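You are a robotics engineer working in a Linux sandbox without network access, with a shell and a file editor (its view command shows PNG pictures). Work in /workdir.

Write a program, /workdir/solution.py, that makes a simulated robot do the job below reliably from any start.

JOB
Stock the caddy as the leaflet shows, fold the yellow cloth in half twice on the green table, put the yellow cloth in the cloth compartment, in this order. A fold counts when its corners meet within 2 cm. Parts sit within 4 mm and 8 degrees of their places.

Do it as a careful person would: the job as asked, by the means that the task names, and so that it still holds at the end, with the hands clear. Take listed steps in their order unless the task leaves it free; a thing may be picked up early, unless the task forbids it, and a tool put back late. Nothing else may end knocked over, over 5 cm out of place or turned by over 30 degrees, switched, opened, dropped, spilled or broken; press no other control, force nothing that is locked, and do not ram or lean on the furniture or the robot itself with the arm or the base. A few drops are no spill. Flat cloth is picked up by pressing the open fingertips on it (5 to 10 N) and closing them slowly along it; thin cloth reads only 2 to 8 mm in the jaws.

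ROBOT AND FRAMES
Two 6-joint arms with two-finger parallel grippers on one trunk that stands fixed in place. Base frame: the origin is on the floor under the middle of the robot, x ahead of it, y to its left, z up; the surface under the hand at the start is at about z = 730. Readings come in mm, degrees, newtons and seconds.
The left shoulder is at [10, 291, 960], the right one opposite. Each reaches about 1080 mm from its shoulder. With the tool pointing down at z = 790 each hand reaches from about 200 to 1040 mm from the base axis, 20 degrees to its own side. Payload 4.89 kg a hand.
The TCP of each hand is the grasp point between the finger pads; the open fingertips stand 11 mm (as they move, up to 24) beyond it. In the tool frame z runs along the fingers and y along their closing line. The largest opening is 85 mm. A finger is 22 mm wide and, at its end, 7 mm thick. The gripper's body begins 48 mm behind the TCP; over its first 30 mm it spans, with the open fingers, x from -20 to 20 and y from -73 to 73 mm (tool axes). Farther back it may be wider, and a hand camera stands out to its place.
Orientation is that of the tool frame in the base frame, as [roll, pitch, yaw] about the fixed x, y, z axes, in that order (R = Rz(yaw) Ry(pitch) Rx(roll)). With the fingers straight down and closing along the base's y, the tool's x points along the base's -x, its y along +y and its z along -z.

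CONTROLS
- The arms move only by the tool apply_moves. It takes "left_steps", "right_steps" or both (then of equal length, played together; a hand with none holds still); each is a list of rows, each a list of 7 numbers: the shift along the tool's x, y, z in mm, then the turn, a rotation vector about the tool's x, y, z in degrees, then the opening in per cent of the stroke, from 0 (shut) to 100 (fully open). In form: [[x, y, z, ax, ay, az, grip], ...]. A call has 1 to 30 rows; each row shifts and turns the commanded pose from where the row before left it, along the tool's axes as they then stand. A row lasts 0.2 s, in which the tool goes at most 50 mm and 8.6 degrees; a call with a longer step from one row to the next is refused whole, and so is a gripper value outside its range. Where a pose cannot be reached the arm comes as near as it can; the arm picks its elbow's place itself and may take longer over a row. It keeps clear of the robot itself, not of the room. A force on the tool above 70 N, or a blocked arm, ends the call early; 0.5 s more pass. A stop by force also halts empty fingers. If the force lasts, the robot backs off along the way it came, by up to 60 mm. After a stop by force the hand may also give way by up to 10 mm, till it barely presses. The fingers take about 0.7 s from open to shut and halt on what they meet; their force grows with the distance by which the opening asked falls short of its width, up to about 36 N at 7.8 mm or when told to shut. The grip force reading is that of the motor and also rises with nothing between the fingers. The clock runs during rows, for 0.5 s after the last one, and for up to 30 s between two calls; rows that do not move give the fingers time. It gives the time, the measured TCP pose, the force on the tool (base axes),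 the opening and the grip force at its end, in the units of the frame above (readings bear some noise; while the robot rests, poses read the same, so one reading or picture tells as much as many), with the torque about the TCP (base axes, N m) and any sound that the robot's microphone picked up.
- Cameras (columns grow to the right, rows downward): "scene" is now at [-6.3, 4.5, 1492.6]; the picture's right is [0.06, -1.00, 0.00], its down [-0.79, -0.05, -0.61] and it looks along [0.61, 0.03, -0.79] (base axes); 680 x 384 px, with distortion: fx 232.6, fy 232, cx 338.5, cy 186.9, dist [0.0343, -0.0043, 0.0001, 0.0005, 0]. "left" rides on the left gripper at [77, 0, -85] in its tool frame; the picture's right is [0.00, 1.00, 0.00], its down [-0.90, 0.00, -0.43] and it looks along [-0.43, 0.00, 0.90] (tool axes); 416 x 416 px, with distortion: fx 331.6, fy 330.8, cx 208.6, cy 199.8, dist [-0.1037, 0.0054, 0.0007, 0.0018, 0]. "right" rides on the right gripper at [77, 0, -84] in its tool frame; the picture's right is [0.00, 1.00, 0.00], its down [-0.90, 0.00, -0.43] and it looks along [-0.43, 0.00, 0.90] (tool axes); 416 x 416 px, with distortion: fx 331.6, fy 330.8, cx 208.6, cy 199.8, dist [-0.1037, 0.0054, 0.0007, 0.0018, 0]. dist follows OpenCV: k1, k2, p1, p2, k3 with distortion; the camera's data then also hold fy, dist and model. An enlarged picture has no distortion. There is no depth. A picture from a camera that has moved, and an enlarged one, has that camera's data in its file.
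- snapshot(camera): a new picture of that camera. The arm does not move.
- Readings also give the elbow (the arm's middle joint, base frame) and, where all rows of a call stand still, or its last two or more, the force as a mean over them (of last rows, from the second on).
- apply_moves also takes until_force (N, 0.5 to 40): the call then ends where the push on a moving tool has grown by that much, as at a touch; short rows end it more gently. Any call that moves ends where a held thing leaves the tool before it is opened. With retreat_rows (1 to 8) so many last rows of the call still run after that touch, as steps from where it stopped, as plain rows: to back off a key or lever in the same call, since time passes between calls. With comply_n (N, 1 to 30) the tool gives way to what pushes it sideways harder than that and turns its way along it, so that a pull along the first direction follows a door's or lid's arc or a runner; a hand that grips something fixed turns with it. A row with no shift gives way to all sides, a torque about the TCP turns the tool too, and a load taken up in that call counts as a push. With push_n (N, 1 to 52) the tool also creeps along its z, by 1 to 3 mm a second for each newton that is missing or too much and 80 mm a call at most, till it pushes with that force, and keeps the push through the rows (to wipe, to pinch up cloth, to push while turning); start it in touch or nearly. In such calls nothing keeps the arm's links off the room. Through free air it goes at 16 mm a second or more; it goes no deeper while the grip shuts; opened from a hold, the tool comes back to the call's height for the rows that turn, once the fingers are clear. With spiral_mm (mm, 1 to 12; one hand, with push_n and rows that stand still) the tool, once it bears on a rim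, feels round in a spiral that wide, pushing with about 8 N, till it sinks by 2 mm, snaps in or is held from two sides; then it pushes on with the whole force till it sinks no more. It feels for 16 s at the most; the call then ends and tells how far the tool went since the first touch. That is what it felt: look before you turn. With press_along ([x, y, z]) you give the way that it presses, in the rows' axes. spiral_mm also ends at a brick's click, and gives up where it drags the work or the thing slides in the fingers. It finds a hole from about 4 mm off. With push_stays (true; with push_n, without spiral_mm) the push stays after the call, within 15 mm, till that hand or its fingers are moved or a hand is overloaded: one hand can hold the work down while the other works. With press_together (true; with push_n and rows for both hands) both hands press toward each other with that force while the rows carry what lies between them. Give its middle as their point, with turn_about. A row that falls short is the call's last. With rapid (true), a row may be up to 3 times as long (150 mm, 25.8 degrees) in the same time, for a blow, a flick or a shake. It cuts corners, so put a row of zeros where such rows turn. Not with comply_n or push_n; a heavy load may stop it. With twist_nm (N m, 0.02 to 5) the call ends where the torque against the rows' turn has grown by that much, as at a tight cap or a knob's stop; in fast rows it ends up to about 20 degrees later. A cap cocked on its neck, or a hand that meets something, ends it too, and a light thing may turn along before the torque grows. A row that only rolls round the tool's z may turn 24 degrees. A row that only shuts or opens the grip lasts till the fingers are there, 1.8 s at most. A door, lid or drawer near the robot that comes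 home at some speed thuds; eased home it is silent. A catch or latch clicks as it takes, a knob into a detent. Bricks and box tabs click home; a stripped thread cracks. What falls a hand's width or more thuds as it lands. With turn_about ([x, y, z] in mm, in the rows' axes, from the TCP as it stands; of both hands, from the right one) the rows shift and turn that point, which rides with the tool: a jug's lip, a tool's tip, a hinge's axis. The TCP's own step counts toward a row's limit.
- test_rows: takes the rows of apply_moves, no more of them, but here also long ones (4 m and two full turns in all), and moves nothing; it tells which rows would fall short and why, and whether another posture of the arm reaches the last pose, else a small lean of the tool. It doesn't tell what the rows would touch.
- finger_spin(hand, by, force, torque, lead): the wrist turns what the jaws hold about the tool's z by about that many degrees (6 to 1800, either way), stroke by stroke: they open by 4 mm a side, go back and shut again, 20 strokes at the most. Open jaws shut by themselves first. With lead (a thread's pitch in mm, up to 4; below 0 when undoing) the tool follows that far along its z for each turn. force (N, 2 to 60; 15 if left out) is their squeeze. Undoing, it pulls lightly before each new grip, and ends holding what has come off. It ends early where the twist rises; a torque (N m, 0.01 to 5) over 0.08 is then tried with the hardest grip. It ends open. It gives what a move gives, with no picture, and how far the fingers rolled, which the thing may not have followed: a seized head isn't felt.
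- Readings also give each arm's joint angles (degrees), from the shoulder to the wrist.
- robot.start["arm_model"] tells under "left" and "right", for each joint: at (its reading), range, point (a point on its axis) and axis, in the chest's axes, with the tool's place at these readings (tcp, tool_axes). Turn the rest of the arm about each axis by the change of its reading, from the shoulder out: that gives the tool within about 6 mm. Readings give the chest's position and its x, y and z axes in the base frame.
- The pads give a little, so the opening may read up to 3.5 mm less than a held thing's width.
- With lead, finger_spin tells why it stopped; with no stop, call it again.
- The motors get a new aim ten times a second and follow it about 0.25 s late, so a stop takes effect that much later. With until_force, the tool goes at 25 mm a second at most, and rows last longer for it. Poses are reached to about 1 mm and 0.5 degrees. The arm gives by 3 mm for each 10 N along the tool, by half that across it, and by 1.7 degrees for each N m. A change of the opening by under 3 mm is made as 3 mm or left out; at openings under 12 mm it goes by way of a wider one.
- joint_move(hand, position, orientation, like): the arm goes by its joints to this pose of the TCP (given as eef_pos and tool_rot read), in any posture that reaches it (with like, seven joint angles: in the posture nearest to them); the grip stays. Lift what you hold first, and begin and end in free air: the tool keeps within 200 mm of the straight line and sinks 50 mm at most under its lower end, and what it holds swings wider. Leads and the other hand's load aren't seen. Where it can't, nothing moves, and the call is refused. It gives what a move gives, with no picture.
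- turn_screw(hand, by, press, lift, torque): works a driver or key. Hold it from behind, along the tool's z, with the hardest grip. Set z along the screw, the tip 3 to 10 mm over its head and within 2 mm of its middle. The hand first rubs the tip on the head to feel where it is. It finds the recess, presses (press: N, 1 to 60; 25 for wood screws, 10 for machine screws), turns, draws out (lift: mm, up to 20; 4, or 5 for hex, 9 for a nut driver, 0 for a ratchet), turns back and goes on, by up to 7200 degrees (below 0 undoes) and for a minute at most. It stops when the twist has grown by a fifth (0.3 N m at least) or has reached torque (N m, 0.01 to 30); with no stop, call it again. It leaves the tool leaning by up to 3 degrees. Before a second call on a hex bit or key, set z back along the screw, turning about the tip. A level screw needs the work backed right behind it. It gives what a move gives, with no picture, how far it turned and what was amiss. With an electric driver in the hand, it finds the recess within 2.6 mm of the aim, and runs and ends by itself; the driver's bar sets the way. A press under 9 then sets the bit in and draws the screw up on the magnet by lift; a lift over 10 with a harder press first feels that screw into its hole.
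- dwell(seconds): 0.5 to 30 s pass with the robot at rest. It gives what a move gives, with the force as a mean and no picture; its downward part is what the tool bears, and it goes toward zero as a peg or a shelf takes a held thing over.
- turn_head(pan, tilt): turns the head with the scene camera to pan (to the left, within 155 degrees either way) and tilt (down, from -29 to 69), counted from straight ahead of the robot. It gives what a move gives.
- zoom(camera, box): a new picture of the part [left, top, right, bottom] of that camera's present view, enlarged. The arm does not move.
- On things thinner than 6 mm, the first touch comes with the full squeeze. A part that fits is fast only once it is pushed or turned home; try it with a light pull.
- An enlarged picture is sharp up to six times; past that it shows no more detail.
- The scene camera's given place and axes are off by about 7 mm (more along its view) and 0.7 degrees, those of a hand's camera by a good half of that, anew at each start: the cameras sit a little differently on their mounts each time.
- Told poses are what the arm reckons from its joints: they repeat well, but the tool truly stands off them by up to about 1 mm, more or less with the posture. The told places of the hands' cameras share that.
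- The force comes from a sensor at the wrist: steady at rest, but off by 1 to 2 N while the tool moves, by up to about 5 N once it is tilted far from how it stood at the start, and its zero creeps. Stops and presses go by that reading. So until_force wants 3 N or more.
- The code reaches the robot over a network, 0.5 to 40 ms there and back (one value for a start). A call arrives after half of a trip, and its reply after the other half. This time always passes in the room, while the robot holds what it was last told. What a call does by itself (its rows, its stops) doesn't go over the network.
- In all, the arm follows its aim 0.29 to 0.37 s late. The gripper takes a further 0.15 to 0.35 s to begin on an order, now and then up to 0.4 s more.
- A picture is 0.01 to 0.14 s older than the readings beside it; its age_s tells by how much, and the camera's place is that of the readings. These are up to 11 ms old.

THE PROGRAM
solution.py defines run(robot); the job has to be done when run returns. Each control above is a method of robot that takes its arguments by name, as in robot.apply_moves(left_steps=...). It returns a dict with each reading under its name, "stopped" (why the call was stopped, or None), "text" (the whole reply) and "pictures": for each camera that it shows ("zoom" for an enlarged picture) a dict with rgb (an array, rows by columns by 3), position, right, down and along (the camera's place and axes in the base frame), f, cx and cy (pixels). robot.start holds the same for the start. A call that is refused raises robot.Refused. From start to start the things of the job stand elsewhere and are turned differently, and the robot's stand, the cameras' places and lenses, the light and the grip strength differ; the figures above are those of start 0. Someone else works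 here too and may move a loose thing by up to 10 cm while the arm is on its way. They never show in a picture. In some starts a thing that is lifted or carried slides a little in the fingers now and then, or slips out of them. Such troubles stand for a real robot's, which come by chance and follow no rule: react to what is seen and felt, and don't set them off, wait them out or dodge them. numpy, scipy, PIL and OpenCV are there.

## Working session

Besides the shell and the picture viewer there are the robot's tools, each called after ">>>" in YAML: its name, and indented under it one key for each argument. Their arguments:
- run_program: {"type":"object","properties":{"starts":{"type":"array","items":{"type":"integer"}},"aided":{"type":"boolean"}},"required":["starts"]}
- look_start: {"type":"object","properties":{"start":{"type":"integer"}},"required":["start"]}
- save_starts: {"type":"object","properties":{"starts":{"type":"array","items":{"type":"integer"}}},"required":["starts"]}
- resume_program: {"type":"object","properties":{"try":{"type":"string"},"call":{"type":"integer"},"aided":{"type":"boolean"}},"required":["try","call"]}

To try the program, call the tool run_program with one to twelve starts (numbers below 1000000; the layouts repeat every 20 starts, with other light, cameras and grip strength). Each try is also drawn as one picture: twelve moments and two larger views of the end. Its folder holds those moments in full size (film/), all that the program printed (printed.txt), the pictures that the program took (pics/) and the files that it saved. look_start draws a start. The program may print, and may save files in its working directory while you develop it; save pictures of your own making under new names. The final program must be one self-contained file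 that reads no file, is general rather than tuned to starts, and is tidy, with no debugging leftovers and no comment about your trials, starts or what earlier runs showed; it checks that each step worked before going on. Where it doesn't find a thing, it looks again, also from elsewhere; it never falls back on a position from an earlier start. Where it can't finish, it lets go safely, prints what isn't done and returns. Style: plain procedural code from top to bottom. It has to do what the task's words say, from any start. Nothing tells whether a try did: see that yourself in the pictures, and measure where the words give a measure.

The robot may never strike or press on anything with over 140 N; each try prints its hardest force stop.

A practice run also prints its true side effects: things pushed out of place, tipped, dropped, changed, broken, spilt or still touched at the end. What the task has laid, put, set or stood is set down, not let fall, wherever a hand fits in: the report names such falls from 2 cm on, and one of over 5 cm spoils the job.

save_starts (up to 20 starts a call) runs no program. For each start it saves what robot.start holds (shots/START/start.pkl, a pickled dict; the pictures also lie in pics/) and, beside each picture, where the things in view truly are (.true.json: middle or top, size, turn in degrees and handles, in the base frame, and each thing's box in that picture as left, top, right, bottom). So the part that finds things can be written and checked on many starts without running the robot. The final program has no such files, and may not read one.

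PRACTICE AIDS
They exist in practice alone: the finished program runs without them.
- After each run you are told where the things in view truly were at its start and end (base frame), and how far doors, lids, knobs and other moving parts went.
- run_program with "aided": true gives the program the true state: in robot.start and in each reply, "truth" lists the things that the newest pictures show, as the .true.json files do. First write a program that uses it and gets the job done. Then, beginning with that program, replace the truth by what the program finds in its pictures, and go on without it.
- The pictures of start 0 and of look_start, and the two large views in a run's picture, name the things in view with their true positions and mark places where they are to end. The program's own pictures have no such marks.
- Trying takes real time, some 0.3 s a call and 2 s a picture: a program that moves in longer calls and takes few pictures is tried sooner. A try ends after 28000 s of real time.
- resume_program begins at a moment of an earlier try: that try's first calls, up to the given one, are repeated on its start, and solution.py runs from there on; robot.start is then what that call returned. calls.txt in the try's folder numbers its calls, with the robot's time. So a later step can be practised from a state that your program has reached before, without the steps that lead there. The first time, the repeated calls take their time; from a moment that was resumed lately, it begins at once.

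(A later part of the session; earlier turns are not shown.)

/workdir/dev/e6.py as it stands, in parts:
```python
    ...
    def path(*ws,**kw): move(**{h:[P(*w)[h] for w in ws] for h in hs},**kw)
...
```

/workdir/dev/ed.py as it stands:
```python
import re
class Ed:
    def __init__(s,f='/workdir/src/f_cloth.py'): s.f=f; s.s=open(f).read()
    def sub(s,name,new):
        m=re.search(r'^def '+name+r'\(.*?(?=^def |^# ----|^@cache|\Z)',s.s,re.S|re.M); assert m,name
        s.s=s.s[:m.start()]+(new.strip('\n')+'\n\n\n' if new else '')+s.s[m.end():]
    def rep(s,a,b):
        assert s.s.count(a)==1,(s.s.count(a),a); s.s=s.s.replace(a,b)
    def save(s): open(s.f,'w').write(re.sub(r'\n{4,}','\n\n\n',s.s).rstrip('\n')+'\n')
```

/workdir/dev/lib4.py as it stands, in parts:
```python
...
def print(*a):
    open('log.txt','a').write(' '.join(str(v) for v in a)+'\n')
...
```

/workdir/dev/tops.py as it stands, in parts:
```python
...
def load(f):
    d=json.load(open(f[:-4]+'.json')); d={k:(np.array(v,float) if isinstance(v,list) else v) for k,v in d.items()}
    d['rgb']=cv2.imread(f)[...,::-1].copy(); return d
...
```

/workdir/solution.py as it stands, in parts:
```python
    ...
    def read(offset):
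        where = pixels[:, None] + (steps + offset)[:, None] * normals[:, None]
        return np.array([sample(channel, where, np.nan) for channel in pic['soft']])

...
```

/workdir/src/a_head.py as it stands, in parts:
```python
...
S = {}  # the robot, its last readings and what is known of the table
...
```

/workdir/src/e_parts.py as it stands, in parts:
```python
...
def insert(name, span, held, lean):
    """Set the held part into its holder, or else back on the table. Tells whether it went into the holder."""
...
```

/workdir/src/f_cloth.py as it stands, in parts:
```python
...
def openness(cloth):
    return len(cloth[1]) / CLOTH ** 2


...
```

```bash
cd /workdir; cat src/f_cloth.py; cat src/z_run.py; cat build.sh
```

```text
# ---------------------------------------------------------------- seeing the cloth
# A cloth as seen is its outline and the points within it, both in x and y, and for each of these points
# how far inside the outline it lies if the edge of a layer shows there, and the slope of its brightness.

def cloth_in(pic, around, half, step, z):
    """The largest yellow patch over the green table within a square, taken to lie at this height."""
    near, right, left = S['table']
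    points = flat(around, TABLE + z) + grid(half, step).reshape(int(2 * half / step) + 1, -1, 3)
    pixels = project(pic, points)
    tint = sample(pic['rgb'][..., 0].astype(np.float32) - pic['rgb'][..., 2], pixels)
    mask = ((sample(coloured(pic, 'yellow'), pixels) > 0.5) & (tint > 0.45 * cv2.dilate(tint, np.ones((7, 7)))) &
            (points[..., 0] > near - 60) & (points[..., 1] > right) & (points[..., 1] < left)).astype(np.uint8)
    contour = max(cv2.findContours(mask, cv2.RETR_EXTERNAL, cv2.CHAIN_APPROX_NONE)[0], key=cv2.contourArea, default=None)
    if contour is None or cv2.contourArea(contour) * step ** 2 < 5000:
        return None
    filled = cv2.fillPoly(np.zeros_like(mask), [contour], 1)
    shade = np.log(cv2.GaussianBlur(sample(pic['rgb'][..., 0].astype(np.float32), pixels), (0, 0), 0.8) + 5)
    edges = cv2.morphologyEx(shade, cv2.MORPH_GRADIENT, np.ones((3, 3))) > 0.1
    depths = step * cv2.distanceTransform(filled, cv2.DIST_L2, 5) * edges
    slopes = np.stack(np.gradient(shade, step), -1)
    return points[contour[:, 0, 1], contour[:, 0, 0], :2], points[filled > 0][:, :2], depths[filled > 0], slopes[filled > 0]


def cloth_from_head():
    for hand in HANDS:
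        park(hand)
    for pan, tilt in ((10, 52), (35, 48), (-20, 48)):
        call('turn_head', pan=pan, tilt=tilt)
        cloth = cloth_in(head_picture(), (S['table'][0] + 300, np.mean(S['table'][1:])), 600, 4, 10)
        if cloth:
            return cloth[1].mean(0)
    raise RuntimeError("the yellow cloth wasn't found")


def look_down(point, distance):
    """The left hand's picture from above a point, with the right arm out of the way."""
    poses = [view(flat(point, TABLE), down(0, lean), distance) for lean in range(-12, 40, 6)]
    pose = next((pose for pose in poses if reachable('left', *pose)), poses[-1])
    raised = {hand: (lifted(hand, 190), S['aim'][hand][1]) for hand in HANDS}
    goals = {'left': pose, 'right': (np.array([min(point[0], 600), min(point[1] - 330, raised['right'][0][1]), TABLE + 260]), down())}
    ways = {hand: route(hand, raised[hand], goals[hand]) for hand in HANDS}
    if not move({hand: [raised[hand], ways[hand][0], (*goals[hand], 85)] for hand in HANDS}, wait=1):
        go('right', *goals['right'])
        go('left', *pose, 85, wait=1)
    return snapshot('left')


def look_at_cloth(around=None, z=2):
    """The whole cloth as seen from above, beginning with a look around a place or at the free table."""
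    around = work_area() + [22, 10] if around is None else around
    for attempt in range(6):
        around = cloth_from_head() if around is None else around
        pic = look_down(around, 490 + 30 * attempt)
        cloth = cloth_in(pic, around, 330, 1, z)
        if cloth:
            u, v = project(pic, np.insert(cloth[0], 2, TABLE + z, axis=1)).T
            clear_of_fingers = (v < 242) | (abs(u - pic['cx']) < 98)
            if clear_of_fingers.all() and min(u.min(), v.min()) > 5 and max(u.max(), v.max()) < 410:
                return cloth
        around = cloth and (cloth[0].min(0) + cloth[0].max(0)) / 2
    raise RuntimeError("the yellow cloth wasn't seen whole")


def find_table_edge():
    """Note where the green top begins, as the left hand's camera sees it from above."""
    near, right, left = S['table']
    pic = look_down(work_area() - [60, 0], 490)
    offsets = grid(40, 1).reshape(81, 81, 3) * [1, 5, 0]
    green = sample(coloured(pic, 'table'), project(pic, offsets + [near, work_area()[1], TABLE])).mean(1)
    if green.max() > 0.2 and green[0] < green.max() / 2:
        S['table'] = (near + offsets[np.argmax(green > green.max() / 2), 0, 0], right, left)


def openness(cloth):
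    return len(cloth[1]) / CLOTH ** 2


def wedge(cloth, point, reach):
    """The direction in which the cloth lies from a point of its outline, and the angle that it fills there."""
    offsets = cloth[1][abs(cloth[1][:, 0] - point[0]) < reach] - point
    offsets = offsets[np.hypot(*offsets.T) < reach]
    return unit(offsets.mean(0)), 360 * len(offsets) / (np.pi * reach ** 2)


def bluntness(cloth, point):
    """How much blunter than a cloth's corner the outline is at a point."""
    return (max(0, wedge(cloth, point, 16)[1] - 106) + max(0, wedge(cloth, point, 40)[1] - 100)) / 20


def square_corner(cloth, tip, along):
    """Whether a tip is a flat corner with one of its edges in this direction."""
    inward, angle = wedge(cloth, tip, 45)
    return 78 < angle < 108 and 0.55 < inward @ along < 0.83


def tips(cloth):
    """The points where the outline juts out."""
    outline, found = cloth[0], []
    bends = cv2.approxPolyDP(outline.astype(np.float32)[:, None], 4, True)[:, 0].astype(float)
    for point in sorted(bends, key=lambda point: wedge(cloth, point, 40)[1]):
        inward, angle = wedge(cloth, point, 40)
        if angle < 155 and all(norm(point - other) > 22 for other in found):
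            close = outline[np.hypot(*(outline - point).T) < 14]
            found.append(close[np.argmin(close @ inward)])
    return found


def extremes(cloth, turned=0):
    """The outermost points of a four-sided cloth that lies turned by about this much: near right, far right,
    far left and near left."""
    angle = turned + wrap(cv2.minAreaRect(cloth[0].astype(np.float32))[2] - turned, 90)
    return np.array([cloth[0][np.argmax(cloth[0] @ way(angle + a))] for a in (-135, -45, 45, 135)])


def corners_of(cloth, turned=0):
    """Where its sides meet, in the same order."""
    ends, lines = extremes(cloth, turned), []
    for a, b in zip(ends, np.roll(ends, -1, 0)):
        length = max(norm(b - a), 1)
        share, off = ((cloth[0] - a) @ way(heading(b - a) + square) / length for square in (0, 90))
        side = (abs(share - 0.5) < 0.4) & (abs(off) < 0.2)
        slope, start = np.polyfit(share[side], off[side], 1) if side.sum() > 20 else (0, 0)
        normal = way(heading(b - a) + 90 + np.degrees(slope))
        lines.append([*normal, normal @ (a + start * length * normal)])
    return np.array([np.linalg.lstsq(pair[:, :2], pair[:, 2], rcond=None)[0] for pair in np.stack([np.roll(lines, 1, 0), lines], 1)])


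def sides_of(corners):
    """The lengths of the right, the far, the left and the near side."""
    return np.hypot(*(corners - np.roll(corners, -1, 0)).T)


def missing(cloth, corners):
    """By how much the outline falls short of each corner."""
    return np.array([((corner - cloth[0]) @ unit(corner - corners.mean(0))).min() for corner in corners])


def four_sided(cloth):
    corners = corners_of(cloth)
    return openness(cloth) > 0.68 and 185 < sides_of(corners).min() and sides_of(corners).max() < 300


def faults(cloth):
    """How far each corner of a nearly open cloth is from lying flat. Up to 1 is as good as flat.
    Short sides are mostly put down to the far hem, which was held last."""
    ends = extremes(cloth)
    shapes = [max(abs(wedge(cloth, end, 16)[1] - 104) / 22, abs(wedge(cloth, end, 40)[1] - 95) / 14, norm(end - corner) / 7)
              for end, corner in zip(ends, corners_of(cloth))]
    short = np.maximum(0, CLOTH - 4 - sides_of(ends))
    return shapes + (short + np.roll(short, 1)) / [40, 18, 18, 40]


def skew(cloth):
    """How far the far edge is shifted to the left of the near one, measured against the right and the left side."""
    ends = extremes(cloth)
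    return (norm(ends[2] - ends[0]) - norm(ends[3] - ends[1])) / np.sqrt(2)


def cloth_end(cloth, point, outward):
    """A point near the outline, moved along a direction to where the cloth ends."""
    along, aside = ((cloth[0] - point) @ way(heading(outward) + square) for square in (0, 90))
    return point + outward * along[(abs(aside) < 12) & (abs(along) < 40)].max(initial=-40)


def folded(cloth, times, allowance, outward=(0, 0)):
    """Whether the cloth has the shape of one folded once or twice, with no layer standing out or turned back.
    Where the direction of its loose corners is given, the other corners matter less."""
    corners = corners_of(cloth, FOLD_HEADING - 180)
    excess = sides_of(corners) - np.array([3 - times, 1, 3 - times, 1]) * CLOTH / 2
    blunt = missing(cloth, corners) - 3 * (corners @ outward < (corners @ outward).max())
    seam = np.sort(cloth[2] * ((cloth[1] - cloth[1].mean(0)) @ outward > -20))[-6]
    return (-12 - allowance < excess.min() and excess.max() < 6 + allowance and blunt.max() < 9 + allowance and
            abs(openness(cloth) - 0.5 ** times) < 0.022 + allowance / 400 and seam < 11.5 + 2 * allowance)


def loose_corner(quarter, outward):
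    """The corner of the twice folded cloth that lies most in a direction, and the direction of its diagonal."""
    corners = corners_of(quarter, FOLD_HEADING)
    k = np.argmax(corners @ outward)
    return corners[k], unit(corners[k] - corners[k - 2])


def crease(quarter, outward):
    """How plainly a line runs across the loose corners, as it does where the top one is turned under."""
    corner, outward = loose_corner(quarter, outward)
    close = np.hypot(*(quarter[1] - corner).T) < 45
    contrast = 0
    for depth, angle in ((depth, heading(outward) + slant) for depth in range(18, 31) for slant in range(-20, 21, 10)):
        along, aside = ((quarter[1][close] - corner + depth * outward) @ way(angle + square) for square in (0, 90))
        slopes = quarter[3][close][(abs(along) < 0.8) & (abs(aside) < 0.6 * (depth - 4))] @ way(angle)
        if len(slopes) > 5:
            contrast = max(contrast, np.percentile(slopes, 25), -np.percentile(slopes, 75))
    return 1000 * contrast


def neat(quarter, allowance, outward):
    """Whether the cloth is folded twice, with its loose corners together in this direction."""
    return folded(quarter, 2, allowance, outward) and crease(quarter, outward) < 13 + 4 * allowance


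# ---------------------------------------------------------------- handling the cloth

def work_area():
    """The middle of the free place beside the caddy."""
    wall = in_caddy(grid(1, 2) * [*CADDY_HALF, 0])[:, 1].max()
    return np.array([S['table'][0] + 170, wall + 200])


def fingertips_at(spot, z, R, opening=0):
    """The hand's pose that brings the lowest edge of the fingertips to a height over a spot of the table."""
    edge = -11 * np.sign(R[2, 0]) * min(1, abs(R[2, 0]) / 0.1)
    lower_finger = max(0, abs(R[2, 1]) - 0.07) * (opening / 2 + 5)
    return flat(spot, TABLE + z + lower_finger) - R @ [edge, 0, finger_length(opening)], R


def stretched_to(hand, spot, z, R):
    """The same for shut fingers, which lean away from the shoulder or toward it as far as the arm's reach needs."""
    away = spot - shoulder(hand)[:2]
    for angle in range(0, 46, 3):
        A = tipped(away, angle if norm(away) > 600 else -angle) @ R
        p = flat(spot, TABLE + z) - A[:, 2] * finger_length(0)
        if STRETCH[0] + 5 < stretch_and_roll(hand, p, A)[0] < STRETCH[1] - 5:
            break
    return p, A


def fingertips(hand):
    p, R = S['aim'][hand]
    return p + R[:, 2] * finger_length(0)


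def leans_for(hand, spot, yaw, opening):
    """The leans with which a hand can press both fingertips on a spot, the least first."""
    points, leans = hand_points(opening), []
    for lean in (0, 12, -12, 22, -22, 32, -32) if spot[0] > S['table'][0] + 5 else ():
        poses = [fingertips_at(spot, z, down(yaw, lean), opening) for z in (0, 60)]
        if all(reachable(hand, *pose) for pose in poses) and clearance(poses[0][0] + points @ poses[0][1].T) > 10:
            leans.append(lean)
    return leans


def press(spots, newtons, floor, evenly):
    """Set each hand's fingertips gently on its spot, on a floor of this height, with about this force.
    To press evenly, the hands rock till both their fingers bear alike."""
    free = {hand: (force(hand)[2], torque(hand)) for hand in spots}
    heights = {hand: floor + np.array([4.5, 2, 1.3 - newtons / 3.3]) for hand in spots}
    turned = {hand: S['aim'][hand][1] for hand in spots}
    axes = {hand: np.cross(R[:, 1], UP) * evenly for hand, R in turned.items()}
    for hand in spots:
        S['aim'][hand] = (measured(hand)[0], turned[hand])
    for attempt in range(5):
        ways = {hand: [fingertips_at(spot, z, turned[hand], width(hand)) for z in heights[hand]] for hand, spot in spots.items()}
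        if not move(ways, step=10, wait=1):
            break
        lack = {hand: newtons - force(hand)[2] + free[hand][0] for hand in spots}
        lopsided = {hand: (torque(hand) - free[hand][1]) @ axes[hand] for hand in spots}
        if max(map(abs, lack.values())) < 2 and max(map(abs, lopsided.values())) < 0.06:
            break
        heights = {hand: heights[hand][-1:] - np.clip(lack[hand] / 3.3, -3, 3) for hand in spots}
        turned = {hand: turn(3 * np.clip(lopsided[hand], -0.2, 0.2) * axes[hand]) @ turned[hand] for hand in spots}


def slide_fingers(shifts, first, last, rise, pace=6, ease=2):
    """Open or shut the fingers along the cloth while each hand moves by its shift, then raise the hands.
    They ease off where they are nearly shut, and go on when a ridge gives way between them."""
    openings = [*np.linspace(first, max(last, 12), int(abs(last - first) / pace) + 1)[1:], last, last, last]
    ways = {}
    for hand, shift in shifts.items():
        p, R = S['aim'][hand]
        ways[hand] = [(p + shift * (opening - first) / (last - first) + UP * np.interp(opening, (12, 24), (ease, 0)) -
                       0.85 * (finger_length(opening) - finger_length(first)) * R[:, 2], R, opening) for opening in openings]
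        ways[hand].append((ways[hand][-1][0] + UP * rise, R, last))
    for attempt in range(3):
        if move(ways) or last > first or 'held thing' not in str(S['reply']['stopped']):
            break
        ways = {hand: [station for station in ways[hand] if station[2] < max(map(width, ways)) + 3] for hand in ways}


def approach(hand, spot, R, opening):
    """The stations that bring the fingertips just over a spot."""
    above = stretched_to(hand, spot, 140, R)
    return [route(hand, S['aim'][hand], above)[0], (*above, opening)] + [fingertips_at(spot, z, R, opening) for z in (60, 20)]


def touch(grips, opening, newtons, floor=0, evenly=False):
    """Press each hand's fingertips on its spot, turned as given. Tells whether the hands got there."""
    arrived = move({hand: approach(hand, *grip[:2], opening) for hand, grip in grips.items()}, wait=1)
    if arrived:
        press({hand: grip[0] for hand, grip in grips.items()}, newtons, floor, evenly)
< truncated lines 293-548 >
...[hand]), (0, 0)) for hand, spot in spots.items()}
    return None


def smooth(cloth, limit):
    """Iron a nearly open cloth and draw it square while that helps. Gives the cloth and whether it then lies flat."""
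    before, pulls = np.inf, 0
    while four_sided(cloth) and openness(cloth) > 0.8 and sides_of(corners_of(cloth)).min() > 222 and middle_grips(cloth):
        corners, fault = corners_of(cloth), faults(cloth)
        excess = np.maximum(fault - 0.85, 0).sum()
        if missing(cloth, corners).max() < 7 * limit and abs(skew(cloth)) > 4 * max(limit, fault.max()) and pulls < 4:
            pulls += 1 if square_up(cloth) else 4
        elif 0.15 < excess < 0.7 * before:
            before = excess
            for k in np.flatnonzero(fault > max(0.9, 0.55 * fault.max())):
                iron(corners[k], unit(corners.mean(0) - corners[k]))
        else:
            return cloth, fault.max() < limit and abs(skew(cloth)) < 5 + 3 * limit
        cloth = look_at_cloth()
    return cloth, False


def spread(cloth, allowance):
    """Work the cloth until it lies flat and square, and give it as it then lies. A small kink that outlasts
    several tries is put up with."""
    used, best, idle, near_misses = [], 0, 0, 0
    for attempt in range(30):
        cloth, lies_flat = smooth(cloth, 1.25 + 0.25 * max(0, near_misses + allowance - 2))
        if lies_flat:
            return cloth
        near_misses += openness(cloth) > 0.88
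        best, idle = max(best, openness(cloth)), 0 if openness(cloth) > best + 0.04 else idle + 1
        stacked = folded(cloth, 2, 15) or (openness(cloth) < 0.3 and attempt % 3 == 2)
        plan = not stacked and idle < 3 + 3 * (best > 0.75) and best_edge(cloth, used)
        if plan:
            used = stretch_edge(*plan)
        else:
            used, best = drag_out(cloth, used, stacked), 0
        cloth = look_at_cloth()
    raise RuntimeError("the yellow cloth didn't come to lie flat")


# ---------------------------------------------------------------- folding the cloth

def first_fold(cloth):
    """Lift the cloth by its middle line and lay it down doubled, with the crease toward the robot's right.
    The way down sweeps the hems back along the table and then keeps the cloth taut."""
    if not pinch(middle_grips(cloth), 38, 9, evenly=True):
        return let_go(HANDS)
    holds, span, centre, angle = line_held()
    ahead = way(FOLD_HEADING + 90)
    path = ((154, 140, 0), (142, 114, 0), (86, 106, 0), (48, 80, 0), (16, 41, 21), (0, 12, 35))
    for end in (work_area() - [x, 0] for x in range(22, 63, 10)):
        stations = [holding_at(upright(holds), span - 3, end - back * ahead, z, FOLD_HEADING, tipped(-ahead, lean))
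                    for back, z, lean in path]
        if reachable('right', *stations[0]['right']):
            break
    if not (carry_cloth([holding_at(holds, span - 3, centre, 150, angle), stations[0]], step=30, wait=2) and
            carry_cloth(stations[1:], step=18, wait=1)):
        return let_go(HANDS)
    move({hand: [(shifted(hand, UP * 4), None, 16), (None,), (None,), (shifted(hand, flat(36 * ahead, 24)),),
                 (shifted(hand, flat(36 * ahead, 120)),)] for hand in HANDS}, step=20)


def leaning(hand, spots, yaw, first, step):
    """The rotation with the least lean, from the first on, with which a hand reaches each of these spots."""
    for lean in range(first, 41 * np.sign(step), step):
        if all(reachable(hand, *fingertips_at(spot, 0, down(yaw, lean))) for spot in spots):
            break
    return down(yaw, lean)


def second_fold(strip):
    """Lay the doubled cloth's far end on its near end. One finger of each hand stands on the cloth while the other
    rolls the end up against it; the right hand leans aside to leave room."""
    corners = corners_of(strip, FOLD_HEADING - 180)
    angle = heading(corners[3] - corners[2]) - 90
    across, ahead = way(angle), way(angle + 90)
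    ends = {'left': corners[2] - 24 * across, 'right': corners[1] + 12 * across}
    spots = {hand: cloth_end(strip, end, -ahead) + 18 * ahead for hand, end in ends.items()}
    goals = {hand: cloth_end(strip, end + CLOTH * ahead, ahead) - 39 * ahead + across for hand, end in ends.items()}
    for aside in (28, 32, 36):
        turned = {hand: leaning(hand, [spots[hand], goals[hand]], angle + flip, lean, 6)
                  for hand, flip, lean in (('left', -180, 0), ('right', 0, aside))}
        if lines_apart(*(arm_line(hand, *fingertips_at(goals[hand], 10, tipped(-ahead, 15) @ turned[hand])) for hand in HANDS)):
            break
    tilted = {hand: tipped(ahead, 4) @ turned[hand] for hand in HANDS}
    if touch({hand: (spots[hand], tilted[hand]) for hand in HANDS}, 50, 10, 2.3):
        slide_fingers({hand: flat(25 * ahead, -1.7) for hand in HANDS}, 50, 0, 0, ease=1)
    arc = ((0, 10, 0), (0.2, 55, 4.5), (0.45, 86, 12), (0.7, 68, 15), (0.9, 32, 15), (1, 11, 15))
    starts = {hand: spots[hand] + 25 * ahead for hand in HANDS}
    stations = [{hand: fingertips_at((1 - share) * starts[hand] + share * goals[hand], z, tipped(-ahead, lean) @ turned[hand])
                 for hand in HANDS} for share, z, lean in arc]
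    if holding(HANDS) and carry_cloth(stations, step=18, wait=1):
        unroll(goals, tilted, ahead, 11)
    else:
        let_go(HANDS)


def wipe_corners(quarter):
    """Hold the twice folded cloth down with the right hand while one left finger wipes its loose corners flat.
    Both hands stay open, for shut fingers catch in the cloth."""
    corner, outward = loose_corner(quarter, way(FOLD_HEADING - 45))
    along = way(heading(outward) + 8)
    spots = {'left': corner - 70 * along, 'right': corner - 145 * outward}
    turned = {'left': tipped(-along, 10) @ leaning('left', [spots['left'], corner], heading(along) - 90, 0, 6),
              'right': leaning('right', [spots['right']], heading(outward) - 25, 32, 4)}
    if touch({hand: (spots[hand], turned[hand]) for hand in HANDS}, 36, 4, 3):
        wipe = [(shifted('left', flat(x * along, z)),) for x, z in ((0, 0), (45, 0), (75, -2.5))]
        move({'left': wipe, 'right': [(shifted('right', -2 * UP),)] * 3}, step=5, until_force=18)
    move({hand: [(lifted(hand, 110),)] for hand in HANDS})


# ---------------------------------------------------------------- putting the cloth away
# The folded cloth is slid till its loose corners stand out over the table's near edge, and is taken there by its faces.

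def scooping(place, z, opening, lean):
    """The left hand's station that has its lower fingertip at a place and height, with the fingers slanting ahead."""
    R = tipped(way(0), 35) @ down(90, lean)
    return flat(place, TABLE + z) - R @ [0, opening / 2, finger_length(opening)], R, opening


def stowing(length, lean):
    """The places, heights and rotations through which the left hand lays the cloth into the compartment, from where
    it hangs by this length over one corner to where its loose corners lie in the opposite one."""
    outward = way(S['caddy'][2] + 45)
    end = in_caddy(COMPARTMENT)[:2] + (length - 100) * outward
    start = end - (length - 2) * outward + 12 * way(S['caddy'][2])
    path = ((0, length + 6, 0), (0.12, length - 10, 0), (0.42, 0.76 * length, 6), (0.72, 0.45 * length, 14),
            (0.92, 0.18 * length, 20), (1, 8 + lean / 6, 20))
    return [(start + share * (end - start), CADDY_FLOOR + z, tipped(-outward, slant) @ down(S['caddy'][2] - 45, lean))
            for share, z, slant in path]


def scoop_lean(y):
    """The least lean with which the left hand can scoop this far to the left and then reach the compartment."""
    for lean in range(0, 31, 6):
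        poses = [scooping((S['table'][0] - 50, y), z, 85, lean)[:2] for z in (-24, 30, 110)]
        poses += [(flat(place, TABLE + z) - R[:, 2] * finger_length(0), R) for place, z, R in stowing(160, lean)]
        if all(reachable('left', *pose) for pose in poses):
            break
    return lean


def slide_to_edge(quarter, outward):
    """Press on the folded cloth, turn its loose corners toward the robot and slide them out over the table's edge.
    They first go far out and back, which combs out one that is tucked under. Gives the place where it then lies."""
    corner, outward = loose_corner(quarter, outward)
    spot, yaw = corner - 88 * outward, heading(outward) - 90
    least = work_area()[1] - 70
    y = min(np.arange(max(spot[1], least + 1), least, -10), key=lambda y: scoop_lean(y + 10))
    goal = np.array([S['table'][0] - 31 + ((quarter[0] - spot) @ outward).max(), y])
    turning = np.array([max(spot[0], S['table'][0] + 150), goal[1]]) if abs(wrap(yaw - 90)) > 20 else goal
    stations = [(spot, yaw), (turning, yaw), (turning, 90)] + [(goal + [x, 0], 90) for x in (-16, -16, -16, 28, 0)]
    lean = next((lean for lean in (0, 10, -10, 20, -20) if
                 all(reachable('left', *fingertips_at(place, 5, down(angle, lean), 76)) for place, angle in stations)), 0)
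    if touch({'left': (spot, down(yaw, lean))}, 76, 5, 7):
        offset = (S['aim']['left'][0] - flat(spot)) @ down(yaw, lean)
        sliding = [(flat(place) + down(angle, lean) @ offset, down(angle, lean)) for place, angle in stations[1:]]
        move({'left': sliding}, step=14, wait=1)
    go('left', lifted('left', 90))
    return goal


def scoop(tip, lean):
    """Take the overhanging corners with one finger above them and one that comes up from well below, under any that
    droop. Tells whether the layers lie flat between the fingers; if they don't, they are let go again."""
    near = S['table'][0]
    rise = (tip[0] - near + 20) / 0.82
    above = [scooping((tip[0] + x, tip[1]), z, 85, lean) for x, z in ((-20, 120), (-20, 30), (-6, -20))]
    under = [scooping((near + x, tip[1]), z, 85, lean) for x, z in ((rise - 10, -34), (rise, -34), (rise / 2 - 3, -10), (-2, 7))]
    if move({'left': [route('left', S['aim']['left'], above[0][:2])[0]] + above}, wait=1) and move({'left': under}, step=6, wait=1):
        slide_fingers({'left': 39.5 * under[0][1][:, 1]}, 85, 0, 0, 9, 0)
        if 2 < width('left') < 7:
            return True
        slide_fingers({'left': -39.5 * under[0][1][:, 1]}, 0, 85, 0, 9, 0)
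    move({'left': under[::-1] + above[::-1]}, step=15)
    return False


def lay_in_compartment(grip, length, lean):
    """Lift the scooped cloth from the place of its grip, lay it into the compartment and pat its loose corners down."""
    laying, outward = stowing(length, lean), way(S['caddy'][2] + 45)
    (start, _, R), (end, _, slanted) = laying[0], laying[-1]
    lift = [(grip + [x, 0], z, tipped(way(0), slant) @ down(90, lean))
            for x, z, slant in ((15, 45, 35), (65, 125, 17), (130, length + 80, 0))]
    hang = lift + [(start + [30, 110], length + 100, down(0, lean)), (start, length + 60, R), laying[0]]
    for stations, step in ((hang, 25), (laying[1:], 16)):
        if not carry_cloth([{'left': stretched_to('left', *station)} for station in stations], step=step, wait=3):
            return let_go(['left'])
    away = [stretched_to('left', end + x * outward, z, A) for x, z, A in ((20, 32, slanted), (32, 60, R), (20, 120, R))]
    move({'left': [(shifted('left', UP * 3), None, 20), (None,), (None,)] + away}, step=10)
    spot = end + 18 * outward
    touch({'left': (spot, setting_down('left', spot, R))}, 0, 8, CADDY_FLOOR + 6)
    go('left', lifted('left', 120))


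def look_at_caddy():
    for x, distance in ((-30, 330), (30, 420)):
        if refind_caddy(look_down(in_caddy([x, 0, 0]), distance)) is not None:
            break


def put_away(quarter):
    """Take the folded cloth from the table to the compartment. Gives the cloth as it then lies."""
    outward = way(FOLD_HEADING - 45)
    look_at_caddy()
    park('right')
    for attempt in range(3):
        quarter, outward = look_at_cloth(slide_to_edge(quarter, outward) + [40, 0], 6), way(180)
        if not folded(quarter, 2, 12, outward):
            break
        near, xs = S['table'][0], quarter[0][:, 0]
        tip = np.array([xs.min(), quarter[0][xs < xs.min() + 25, 1].mean()])
        if 23 < near - tip[0] < 38 and scoop(tip, scoop_lean(tip[1])):
            lay_in_compartment(np.array([near - 1, tip[1]]), xs.max() - near + 1, scoop_lean(tip[1]))
            look_at_caddy()
            return look_at_cloth(in_caddy(COMPARTMENT)[:2], CADDY_FLOOR + 8)
    return look_at_cloth(quarter[1].mean(0))


def fold_and_stow():
    """Spread the cloth, fold it twice and put it away, checking each step. After a bad one it is spread anew."""
    find_table_edge()
    cloth = look_at_cloth()
    for allowance in (0, 0, 0, 0.5, 1, 1, 2, 3, 5, 8):
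        first_fold(spread(cloth, allowance))
        cloth = look_at_cloth(work_area(), 4)
        if not folded(cloth, 1, allowance + 2):
            continue
        second_fold(cloth)
        cloth = look_at_cloth(work_area() + [-20, 90], 8)
        if not folded(cloth, 2, allowance + 14):
            continue
        wipe_corners(cloth)
        cloth = look_at_cloth(cloth[1].mean(0), 8)
        if not neat(cloth, allowance + 5, way(FOLD_HEADING - 45)):
            continue
        cloth = put_away(cloth)
        if neat(cloth, allowance, way(S['caddy'][2] + 45)) and in_compartment(cloth[0], 3).all():
            return
    raise RuntimeError("the yellow cloth didn't come out neatly folded")


# ---------------------------------------------------------------- the job

def begin(robot):
    S.clear()
    S.update({'robot': robot, 'reply': robot.start, 'parts': {}, 'stocked': [], 'dropped': set(), 'head shift': np.zeros(3),
              'mount': {hand: np.zeros(6) for hand in HANDS}, 'grip': {hand: 100.0 for hand in HANDS}})
    S['aim'] = {hand: measured(hand) for hand in HANDS}


def set_down_loads():
    """Lower whatever is still held until it rests, and let it go."""
    S['aim'] = {hand: measured(hand) for hand in HANDS}
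    held = [hand for hand in HANDS if width(hand) > 0.9 * S['grip'][hand] + 0.9]
    if held:
        move({hand: [(shifted(hand, UP * (TABLE + 8 - fingertips(hand)[2])),)] for hand in held}, step=5, until_force=4)
        move({hand: [(None, None, width(hand) + 12), (None,), (None,), (None,)] for hand in held})


def run(robot):
    begin(robot)
    try:
        survey()
        for name in PARTS:
            stock(name)
        fold_and_stow()
        print('Done: the caddy is stocked, and the yellow cloth lies folded twice in its compartment.')
    except (RuntimeError, ValueError, robot.Refused) as trouble:
        set_down_loads()
        undone = [f'the {name} into its holder' for name in loose_parts()] + ['the yellow cloth folded and into its compartment']
        print(f'Stopped, because {trouble}. Not done: {"; ".join(undone)}.')
    for hand in HANDS:
        park(hand)
#!/bin/bash
# build.sh [extra dev files]
cd /workdir; cat src/[a-z]_*.py "$@" > solution.py; python3 -m py_compile solution.py && python3 -m pyflakes solution.py 2>/dev/null; wc -l solution.py
```

```bash
cd /workdir; cat > /tmp/ed1.py <<'EOF'
import sys; sys.path.insert(0,'dev')
from ed import Ed
e=Ed()
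e.rep("stations = [(spot, yaw), (turning, yaw), (turning, 90)] + [(goal + [x, 0], 90) for x in (-16, -16, -16, 28, 0)]",
      "stations = ((spot, yaw), (turning, yaw), (turning, 90), (goal, 90))")
e.rep("They first go far out and back, which combs out one that is tucked under. ", "")
e.rep("seam < 11.5 + 2 * allowance)", "seam < 3.5 + 4 * times + 2 * allowance)")
e.rep("""            return cloth
        near_misses += openness(cloth) > 0.88
""", """            return cloth
        if S['reply']['time'] > PATIENCE:
            break
        near_misses += openness(cloth) > 0.88
""")
e.save()
EOF
python3 /tmp/ed1.py; sed -n 1,60p src/a_head.py; grep -n "S\['reply'\] *=" src/*.py; grep -n "def call" -A14 src/*.py; ls; for d in runs/076*/* tries/076*/*; do [ -f $d/calls.txt ] && tail -1 $d/calls.txt | cut -c1-100; done 2>/dev/null
```

```text
"""Stock the caddy, fold the yellow cloth in half twice and lay it in the cloth compartment.

Lengths are in mm and angles in degrees. A pose is a position and a rotation matrix in the base frame.
"""
from functools import cache

import cv2
import numpy as np
from scipy.ndimage import map_coordinates
from scipy.optimize import least_squares
from scipy.spatial.transform import Rotation

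TABLE = 730.0
UP = np.array([0.0, 0.0, 1.0])
HANDS = ('left', 'right')
SIDE = {'left': 1, 'right': -1}
CAMERA = np.array([77.0, 0.0, -85.0])
STRETCH = (180, 803)  # how near to its shoulder and how far from it an arm holds its wrist
PARKED = {'left': (430, 480, 1050), 'right': (400, -640, 1050)}

# The parts, in the leaflet's order. shape: convex pieces from the foot up, each a colour and (height, radius) pairs.
# place: the holder's middle and the height of its rim, in the caddy's frame. rim: the rim's radius.
# hold: the fingertips' height on the part. width: what the jaws close on.
PARTS = {
    'dusting brush': dict(
        shape=[('brown', [(0, 12.4), (35, 12.4), (39, 10.5)]), (None, [(39, 9.8), (49, 9.8)]),
               ('dark', [(49, 9.8), (70.5, 13), (74.5, 9.7)])],
        place=(-54.1, -59.6, 27.8), rim=15.2, hold=26, width=26),
    'screen cleaner': dict(
        shape=[('blue', [(0, 15), (54, 15), (62, 13), (68, 9)]), ('white', [(65, 10), (87.5, 10), (88.5, 9)])],
        place=(-54.1, 0.2, 27.8), rim=17.7, hold=36, width=30),
    'contact spray can': dict(
        shape=[('red', [(0, 17.5), (63, 17.5)]), (None, [(63, 17.5), (74, 15.8)]),
               ('red', [(73, 15.8), (93, 15.8), (95, 14.3)])],
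        place=(-54.1, 60.0, 27.8), rim=20.1, hold=46, width=35),
    'fuse pack': dict(
        shape=[('yellow', [(0, 1), (29, 1)])],
        place=(-116.7, -2.8, 17.6), rim=0, hold=15, width=22),
    'tape roll': dict(
        shape=[('orange', [(0, 26), (18.4, 26)])],
        place=(-117.0, 54.5, 23.0), rim=0, hold=6, width=52),
    'heat paste': dict(
        shape=[('grey', [(0, 14), (36, 14)]), ('white', [(36, 14), (37, 14)])],
        place=(-130.8, -44.6, 19.7), rim=16.5, hold=18, width=28),
    'solder dispenser': dict(
        shape=[('green', [(0, 9.7), (51, 9.7)]), ('dark', [(51, 10.3), (59, 10.3), (61, 7)])],
        place=(-100.0, -70.2, 23.8), rim=12.5, hold=32, width=21),
}
JAW_ROOM = 11.0
FUSE_HALF = (24.7, 10.7)
CADDY_HALF = (155.0, 93.0)
CADDY_FLOOR = 6.0
COMPARTMENT = np.array([66.0, 0.0, CADDY_FLOOR])
COMPARTMENT_HALF = np.array([85.0, 89.0])
CLOTH = 274.0
FOLD_HEADING = 132.0  # of the first crease: both hands then have room for the second fold

# Ranges of greenness, warmth and lightness (see tones).
COLOURS = {
    'table': ((0.11, 0.30), (-0.12, 0.12), (-1.5, 0.9)),
src/b_move.py:92:        S['reply'] = reply
src/b_move.py:89:def call(control, **arguments):
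src/b_move.py-90-    reply = getattr(S['robot'], control)(**arguments)
src/b_move.py-91-    if 'left_eef_pos' in reply:
src/b_move.py-92-        S['reply'] = reply
src/b_move.py-93-    return reply
src/b_move.py-94-
src/b_move.py-95-
src/b_move.py-96-def width(hand):
src/b_move.py-97-    return S['reply'][hand + '_width']
src/b_move.py-98-
src/b_move.py-99-
src/b_move.py-100-def force(hand):
src/b_move.py-101-    return np.array(S['reply'][hand + '_ft_force'], float)
src/b_move.py-102-
src/b_move.py-103-
__pycache__
bak
build.sh
cl.sh
dev
f1.py
hang.sh
mont.py
pick.py
pick2.py
pics
rel.py
row.py
runs
seam.py
seam2.py
seq.py
seq2.py
shots
show.sh
show2.sh
side.py
solution.py
src
start0
sum.sh
xm.sh
xs.sh
```

```bash
cd /workdir; ls runs/076* | head -20; for f in $(find runs/076* -name calls.txt | sort); do echo $f $(tail -1 $f | cut -c1-80); done
```

```text
runs/076_start200:
calls.txt
film
film.png
pics
printed.txt
solution.py

runs/076_start201:
calls.txt
film
film.png
pics
printed.txt
solution.py

runs/076_start202:
calls.txt
film
film.png
runs/076_start200/calls.txt 621 1478.2 s apply_moves
runs/076_start201/calls.txt 263 538.5 s apply_moves
runs/076_start202/calls.txt 246 489.8 s apply_moves
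runs/076_start203/calls.txt 246 511.2 s apply_moves
runs/076_start204/calls.txt 491 1157.2 s apply_moves
runs/076_start205/calls.txt 371 822.9 s apply_moves
runs/076_start206/calls.txt 330 722.9 s apply_moves
runs/076_start207/calls.txt 1055 2613.3 s apply_moves
runs/076_start208/calls.txt 341 733.8 s apply_moves
runs/076_start209/calls.txt 881 2118.0 s apply_moves
runs/076_start210/calls.txt 260 528.3 s apply_moves
runs/076_start211/calls.txt 234 467.7 s apply_moves
```

```bash
cd /workdir; python3 - <<'EOF'
p='src/a_head.py'; s=open(p).read()
a="FOLD_HEADING = 132.0  # of the first crease: both hands then have room for the second fold\n"
s=s.replace(a, a+"PATIENCE = 1600  # seconds after which the cloth is no longer spread anew\n")
open(p,'w').write(s)
EOF
./build.sh; python3 - <<'EOF'
import ast,re,builtins
src=open('/workdir/solution.py').read()
t=ast.parse(src)
names=[n.name for n in t.body if isinstance(n,ast.FunctionDef)]
print('dups',[n for n in set(names) if names.count(n)>1])
print('unused',[n for n in names if len(re.findall(r'\b'+n+r'\b',src))<2])
import importlib.util,sys
sys.path.insert(0,'/workdir'); import solution as m
import dis,types
def walk(c):
    for i in dis.get_instructions(c):
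        if i.opname=='LOAD_GLOBAL' and not hasattr(m,i.argval) and not hasattr(builtins,i.argval): print('undefined',c.co_name,i.argval)
    for k in c.co_consts:
        if isinstance(k,types.CodeType): walk(k)
walk(compile(src,'s','exec'))
print(re.findall(r'.*(?:print|open\(|truth|imwrite).*',src))
import pickle
s=pickle.load(open('/workdir/shots/0/start.pkl','rb')); print(s['time'])
EOF
diff bak/solution_076.py solution.py; cp solution.py bak/solution_079.py; rm -rf bak/src_079; cp -r src bak/src_079
```

```text
1879 solution.py
dups []
unused ['run']
['    """Whether a held fuse pack lacks its print on top, or the heat paste shows its label\'s lines the wrong way up."""', "        print('Done: the caddy is stocked, and the yellow cloth lies folded twice in its compartment.')", '        print(f\'Stopped, because {trouble}. Not done: {"; ".join(undone)}.\')']
0.0
56a57
> PATIENCE = 1600  # seconds after which the cloth is no longer spread anew
1059c1060
< # how far inside the outline it lies if the edge of a layer shows there.
---
> # how far inside the outline it lies if the edge of a layer shows there, and the slope of its brightness.
1076c1077,1078
<     return points[contour[:, 0, 1], contour[:, 0, 0], :2], points[filled > 0][:, :2], depths[filled > 0]
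---
>     slopes = np.stack(np.gradient(shade, step), -1)
>     return points[contour[:, 0, 1], contour[:, 0, 0], :2], points[filled > 0][:, :2], depths[filled > 0], slopes[filled > 0]
1222c1224
<     Where the direction of its loose corners is given, wrinkles at the opposite corner don't count."""
---
>     Where the direction of its loose corners is given, the other corners matter less."""
1224a1227
>     blunt = missing(cloth, corners) - 3 * (corners @ outward < (corners @ outward).max())
1226,1227c1229,1255
<     return (-10 - allowance < excess.min() and excess.max() < 6 + allowance and missing(cloth, corners).max() < 9 + allowance and
<             abs(openness(cloth) - 0.5 ** times) < 0.022 + allowance / 400 and seam < 11.5 + 2 * allowance)
---
>     return (-12 - allowance < excess.min() and excess.max() < 6 + allowance and blunt.max() < 9 + allowance and
>             abs(openness(cloth) - 0.5 ** times) < 0.022 + allowance / 400 and seam < 3.5 + 4 * times + 2 * allowance)
> 
> 
> def loose_corner(quarter, outward):
>     """The corner of the twice folded cloth that lies most in a direction, and the direction of its diagonal."""
>     corners = corners_of(quarter, FOLD_HEADING)
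>     k = np.argmax(corners @ outward)
>     return corners[k], unit(corners[k] - corners[k - 2])
> 
> 
> def crease(quarter, outward):
>     """How plainly a line runs across the loose corners, as it does where the top one is turned under."""
>     corner, outward = loose_corner(quarter, outward)
>     close = np.hypot(*(quarter[1] - corner).T) < 45
>     contrast = 0
>     for depth, angle in ((depth, heading(outward) + slant) for depth in range(18, 31) for slant in range(-20, 21, 10)):
>         along, aside = ((quarter[1][close] - corner + depth * outward) @ way(angle + square) for square in (0, 90))
>         slopes = quarter[3][close][(abs(along) < 0.8) & (abs(aside) < 0.6 * (depth - 4))] @ way(angle)
>         if len(slopes) > 5:
>             contrast = max(contrast, np.percentile(slopes, 25), -np.percentile(slopes, 75))
>     return 1000 * contrast
> 
> 
> def neat(quarter, allowance, outward):
>     """Whether the cloth is folded twice, with its loose corners together in this direction."""
>     return folded(quarter, 2, allowance, outward) and crease(quarter, outward) < 13 + 4 * allowance
1591c1619
<             return cloth, fault.max() < limit and abs(skew(cloth)) < 7 * limit
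---
>             return cloth, fault.max() < limit and abs(skew(cloth)) < 5 + 3 * limit
1596,1598c1624,1627
< def spread(cloth):
<     """Work the cloth until it lies flat and square, and give it as it then lies."""
<     used, best, idle = [], 0, 0
---
> def spread(cloth, allowance):
>     """Work the cloth until it lies flat and square, and give it as it then lies. A small kink that outlasts
>     several tries is put up with."""
>     used, best, idle, near_misses = [], 0, 0, 0
1600c1629
<         cloth, lies_flat = smooth(cloth, 1.25 + 0.05 * max(0, attempt - 6))
---
>         cloth, lies_flat = smooth(cloth, 1.25 + 0.25 * max(0, near_misses + allowance - 2))
1602a1632,1634
>         if S['reply']['time'] > PATIENCE:
>             break
>         near_misses += openness(cloth) > 0.88
1652c1684
<     goals = {hand: cloth_end(strip, end + CLOTH * ahead, ahead) - 40 * ahead + 3 * across for hand, end in ends.items()}
---
>     goals = {hand: cloth_end(strip, end + CLOTH * ahead, ahead) - 39 * ahead + across for hand, end in ends.items()}
1671,1677d1702
< def loose_corner(quarter, outward):
<     """The corner of the twice folded cloth that lies most in a direction, and the direction of its diagonal."""
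<     corners = corners_of(quarter, FOLD_HEADING)
<     k = np.argmax(corners @ outward)
<     return corners[k], unit(corners[k] - corners[k - 2])
< 
< 
1805c1830
<         first_fold(spread(cloth))
---
>         first_fold(spread(cloth, allowance))
1815c1840
<         if not folded(cloth, 2, allowance + 5, way(FOLD_HEADING - 45)):
---
>         if not neat(cloth, allowance + 5, way(FOLD_HEADING - 45)):
1818c1843
<         if folded(cloth, 2, allowance, way(S['caddy'][2] + 45)) and in_compartment(cloth[0], 3).all():
---
>         if neat(cloth, allowance, way(S['caddy'][2] + 45)) and in_compartment(cloth[0], 3).all():
```

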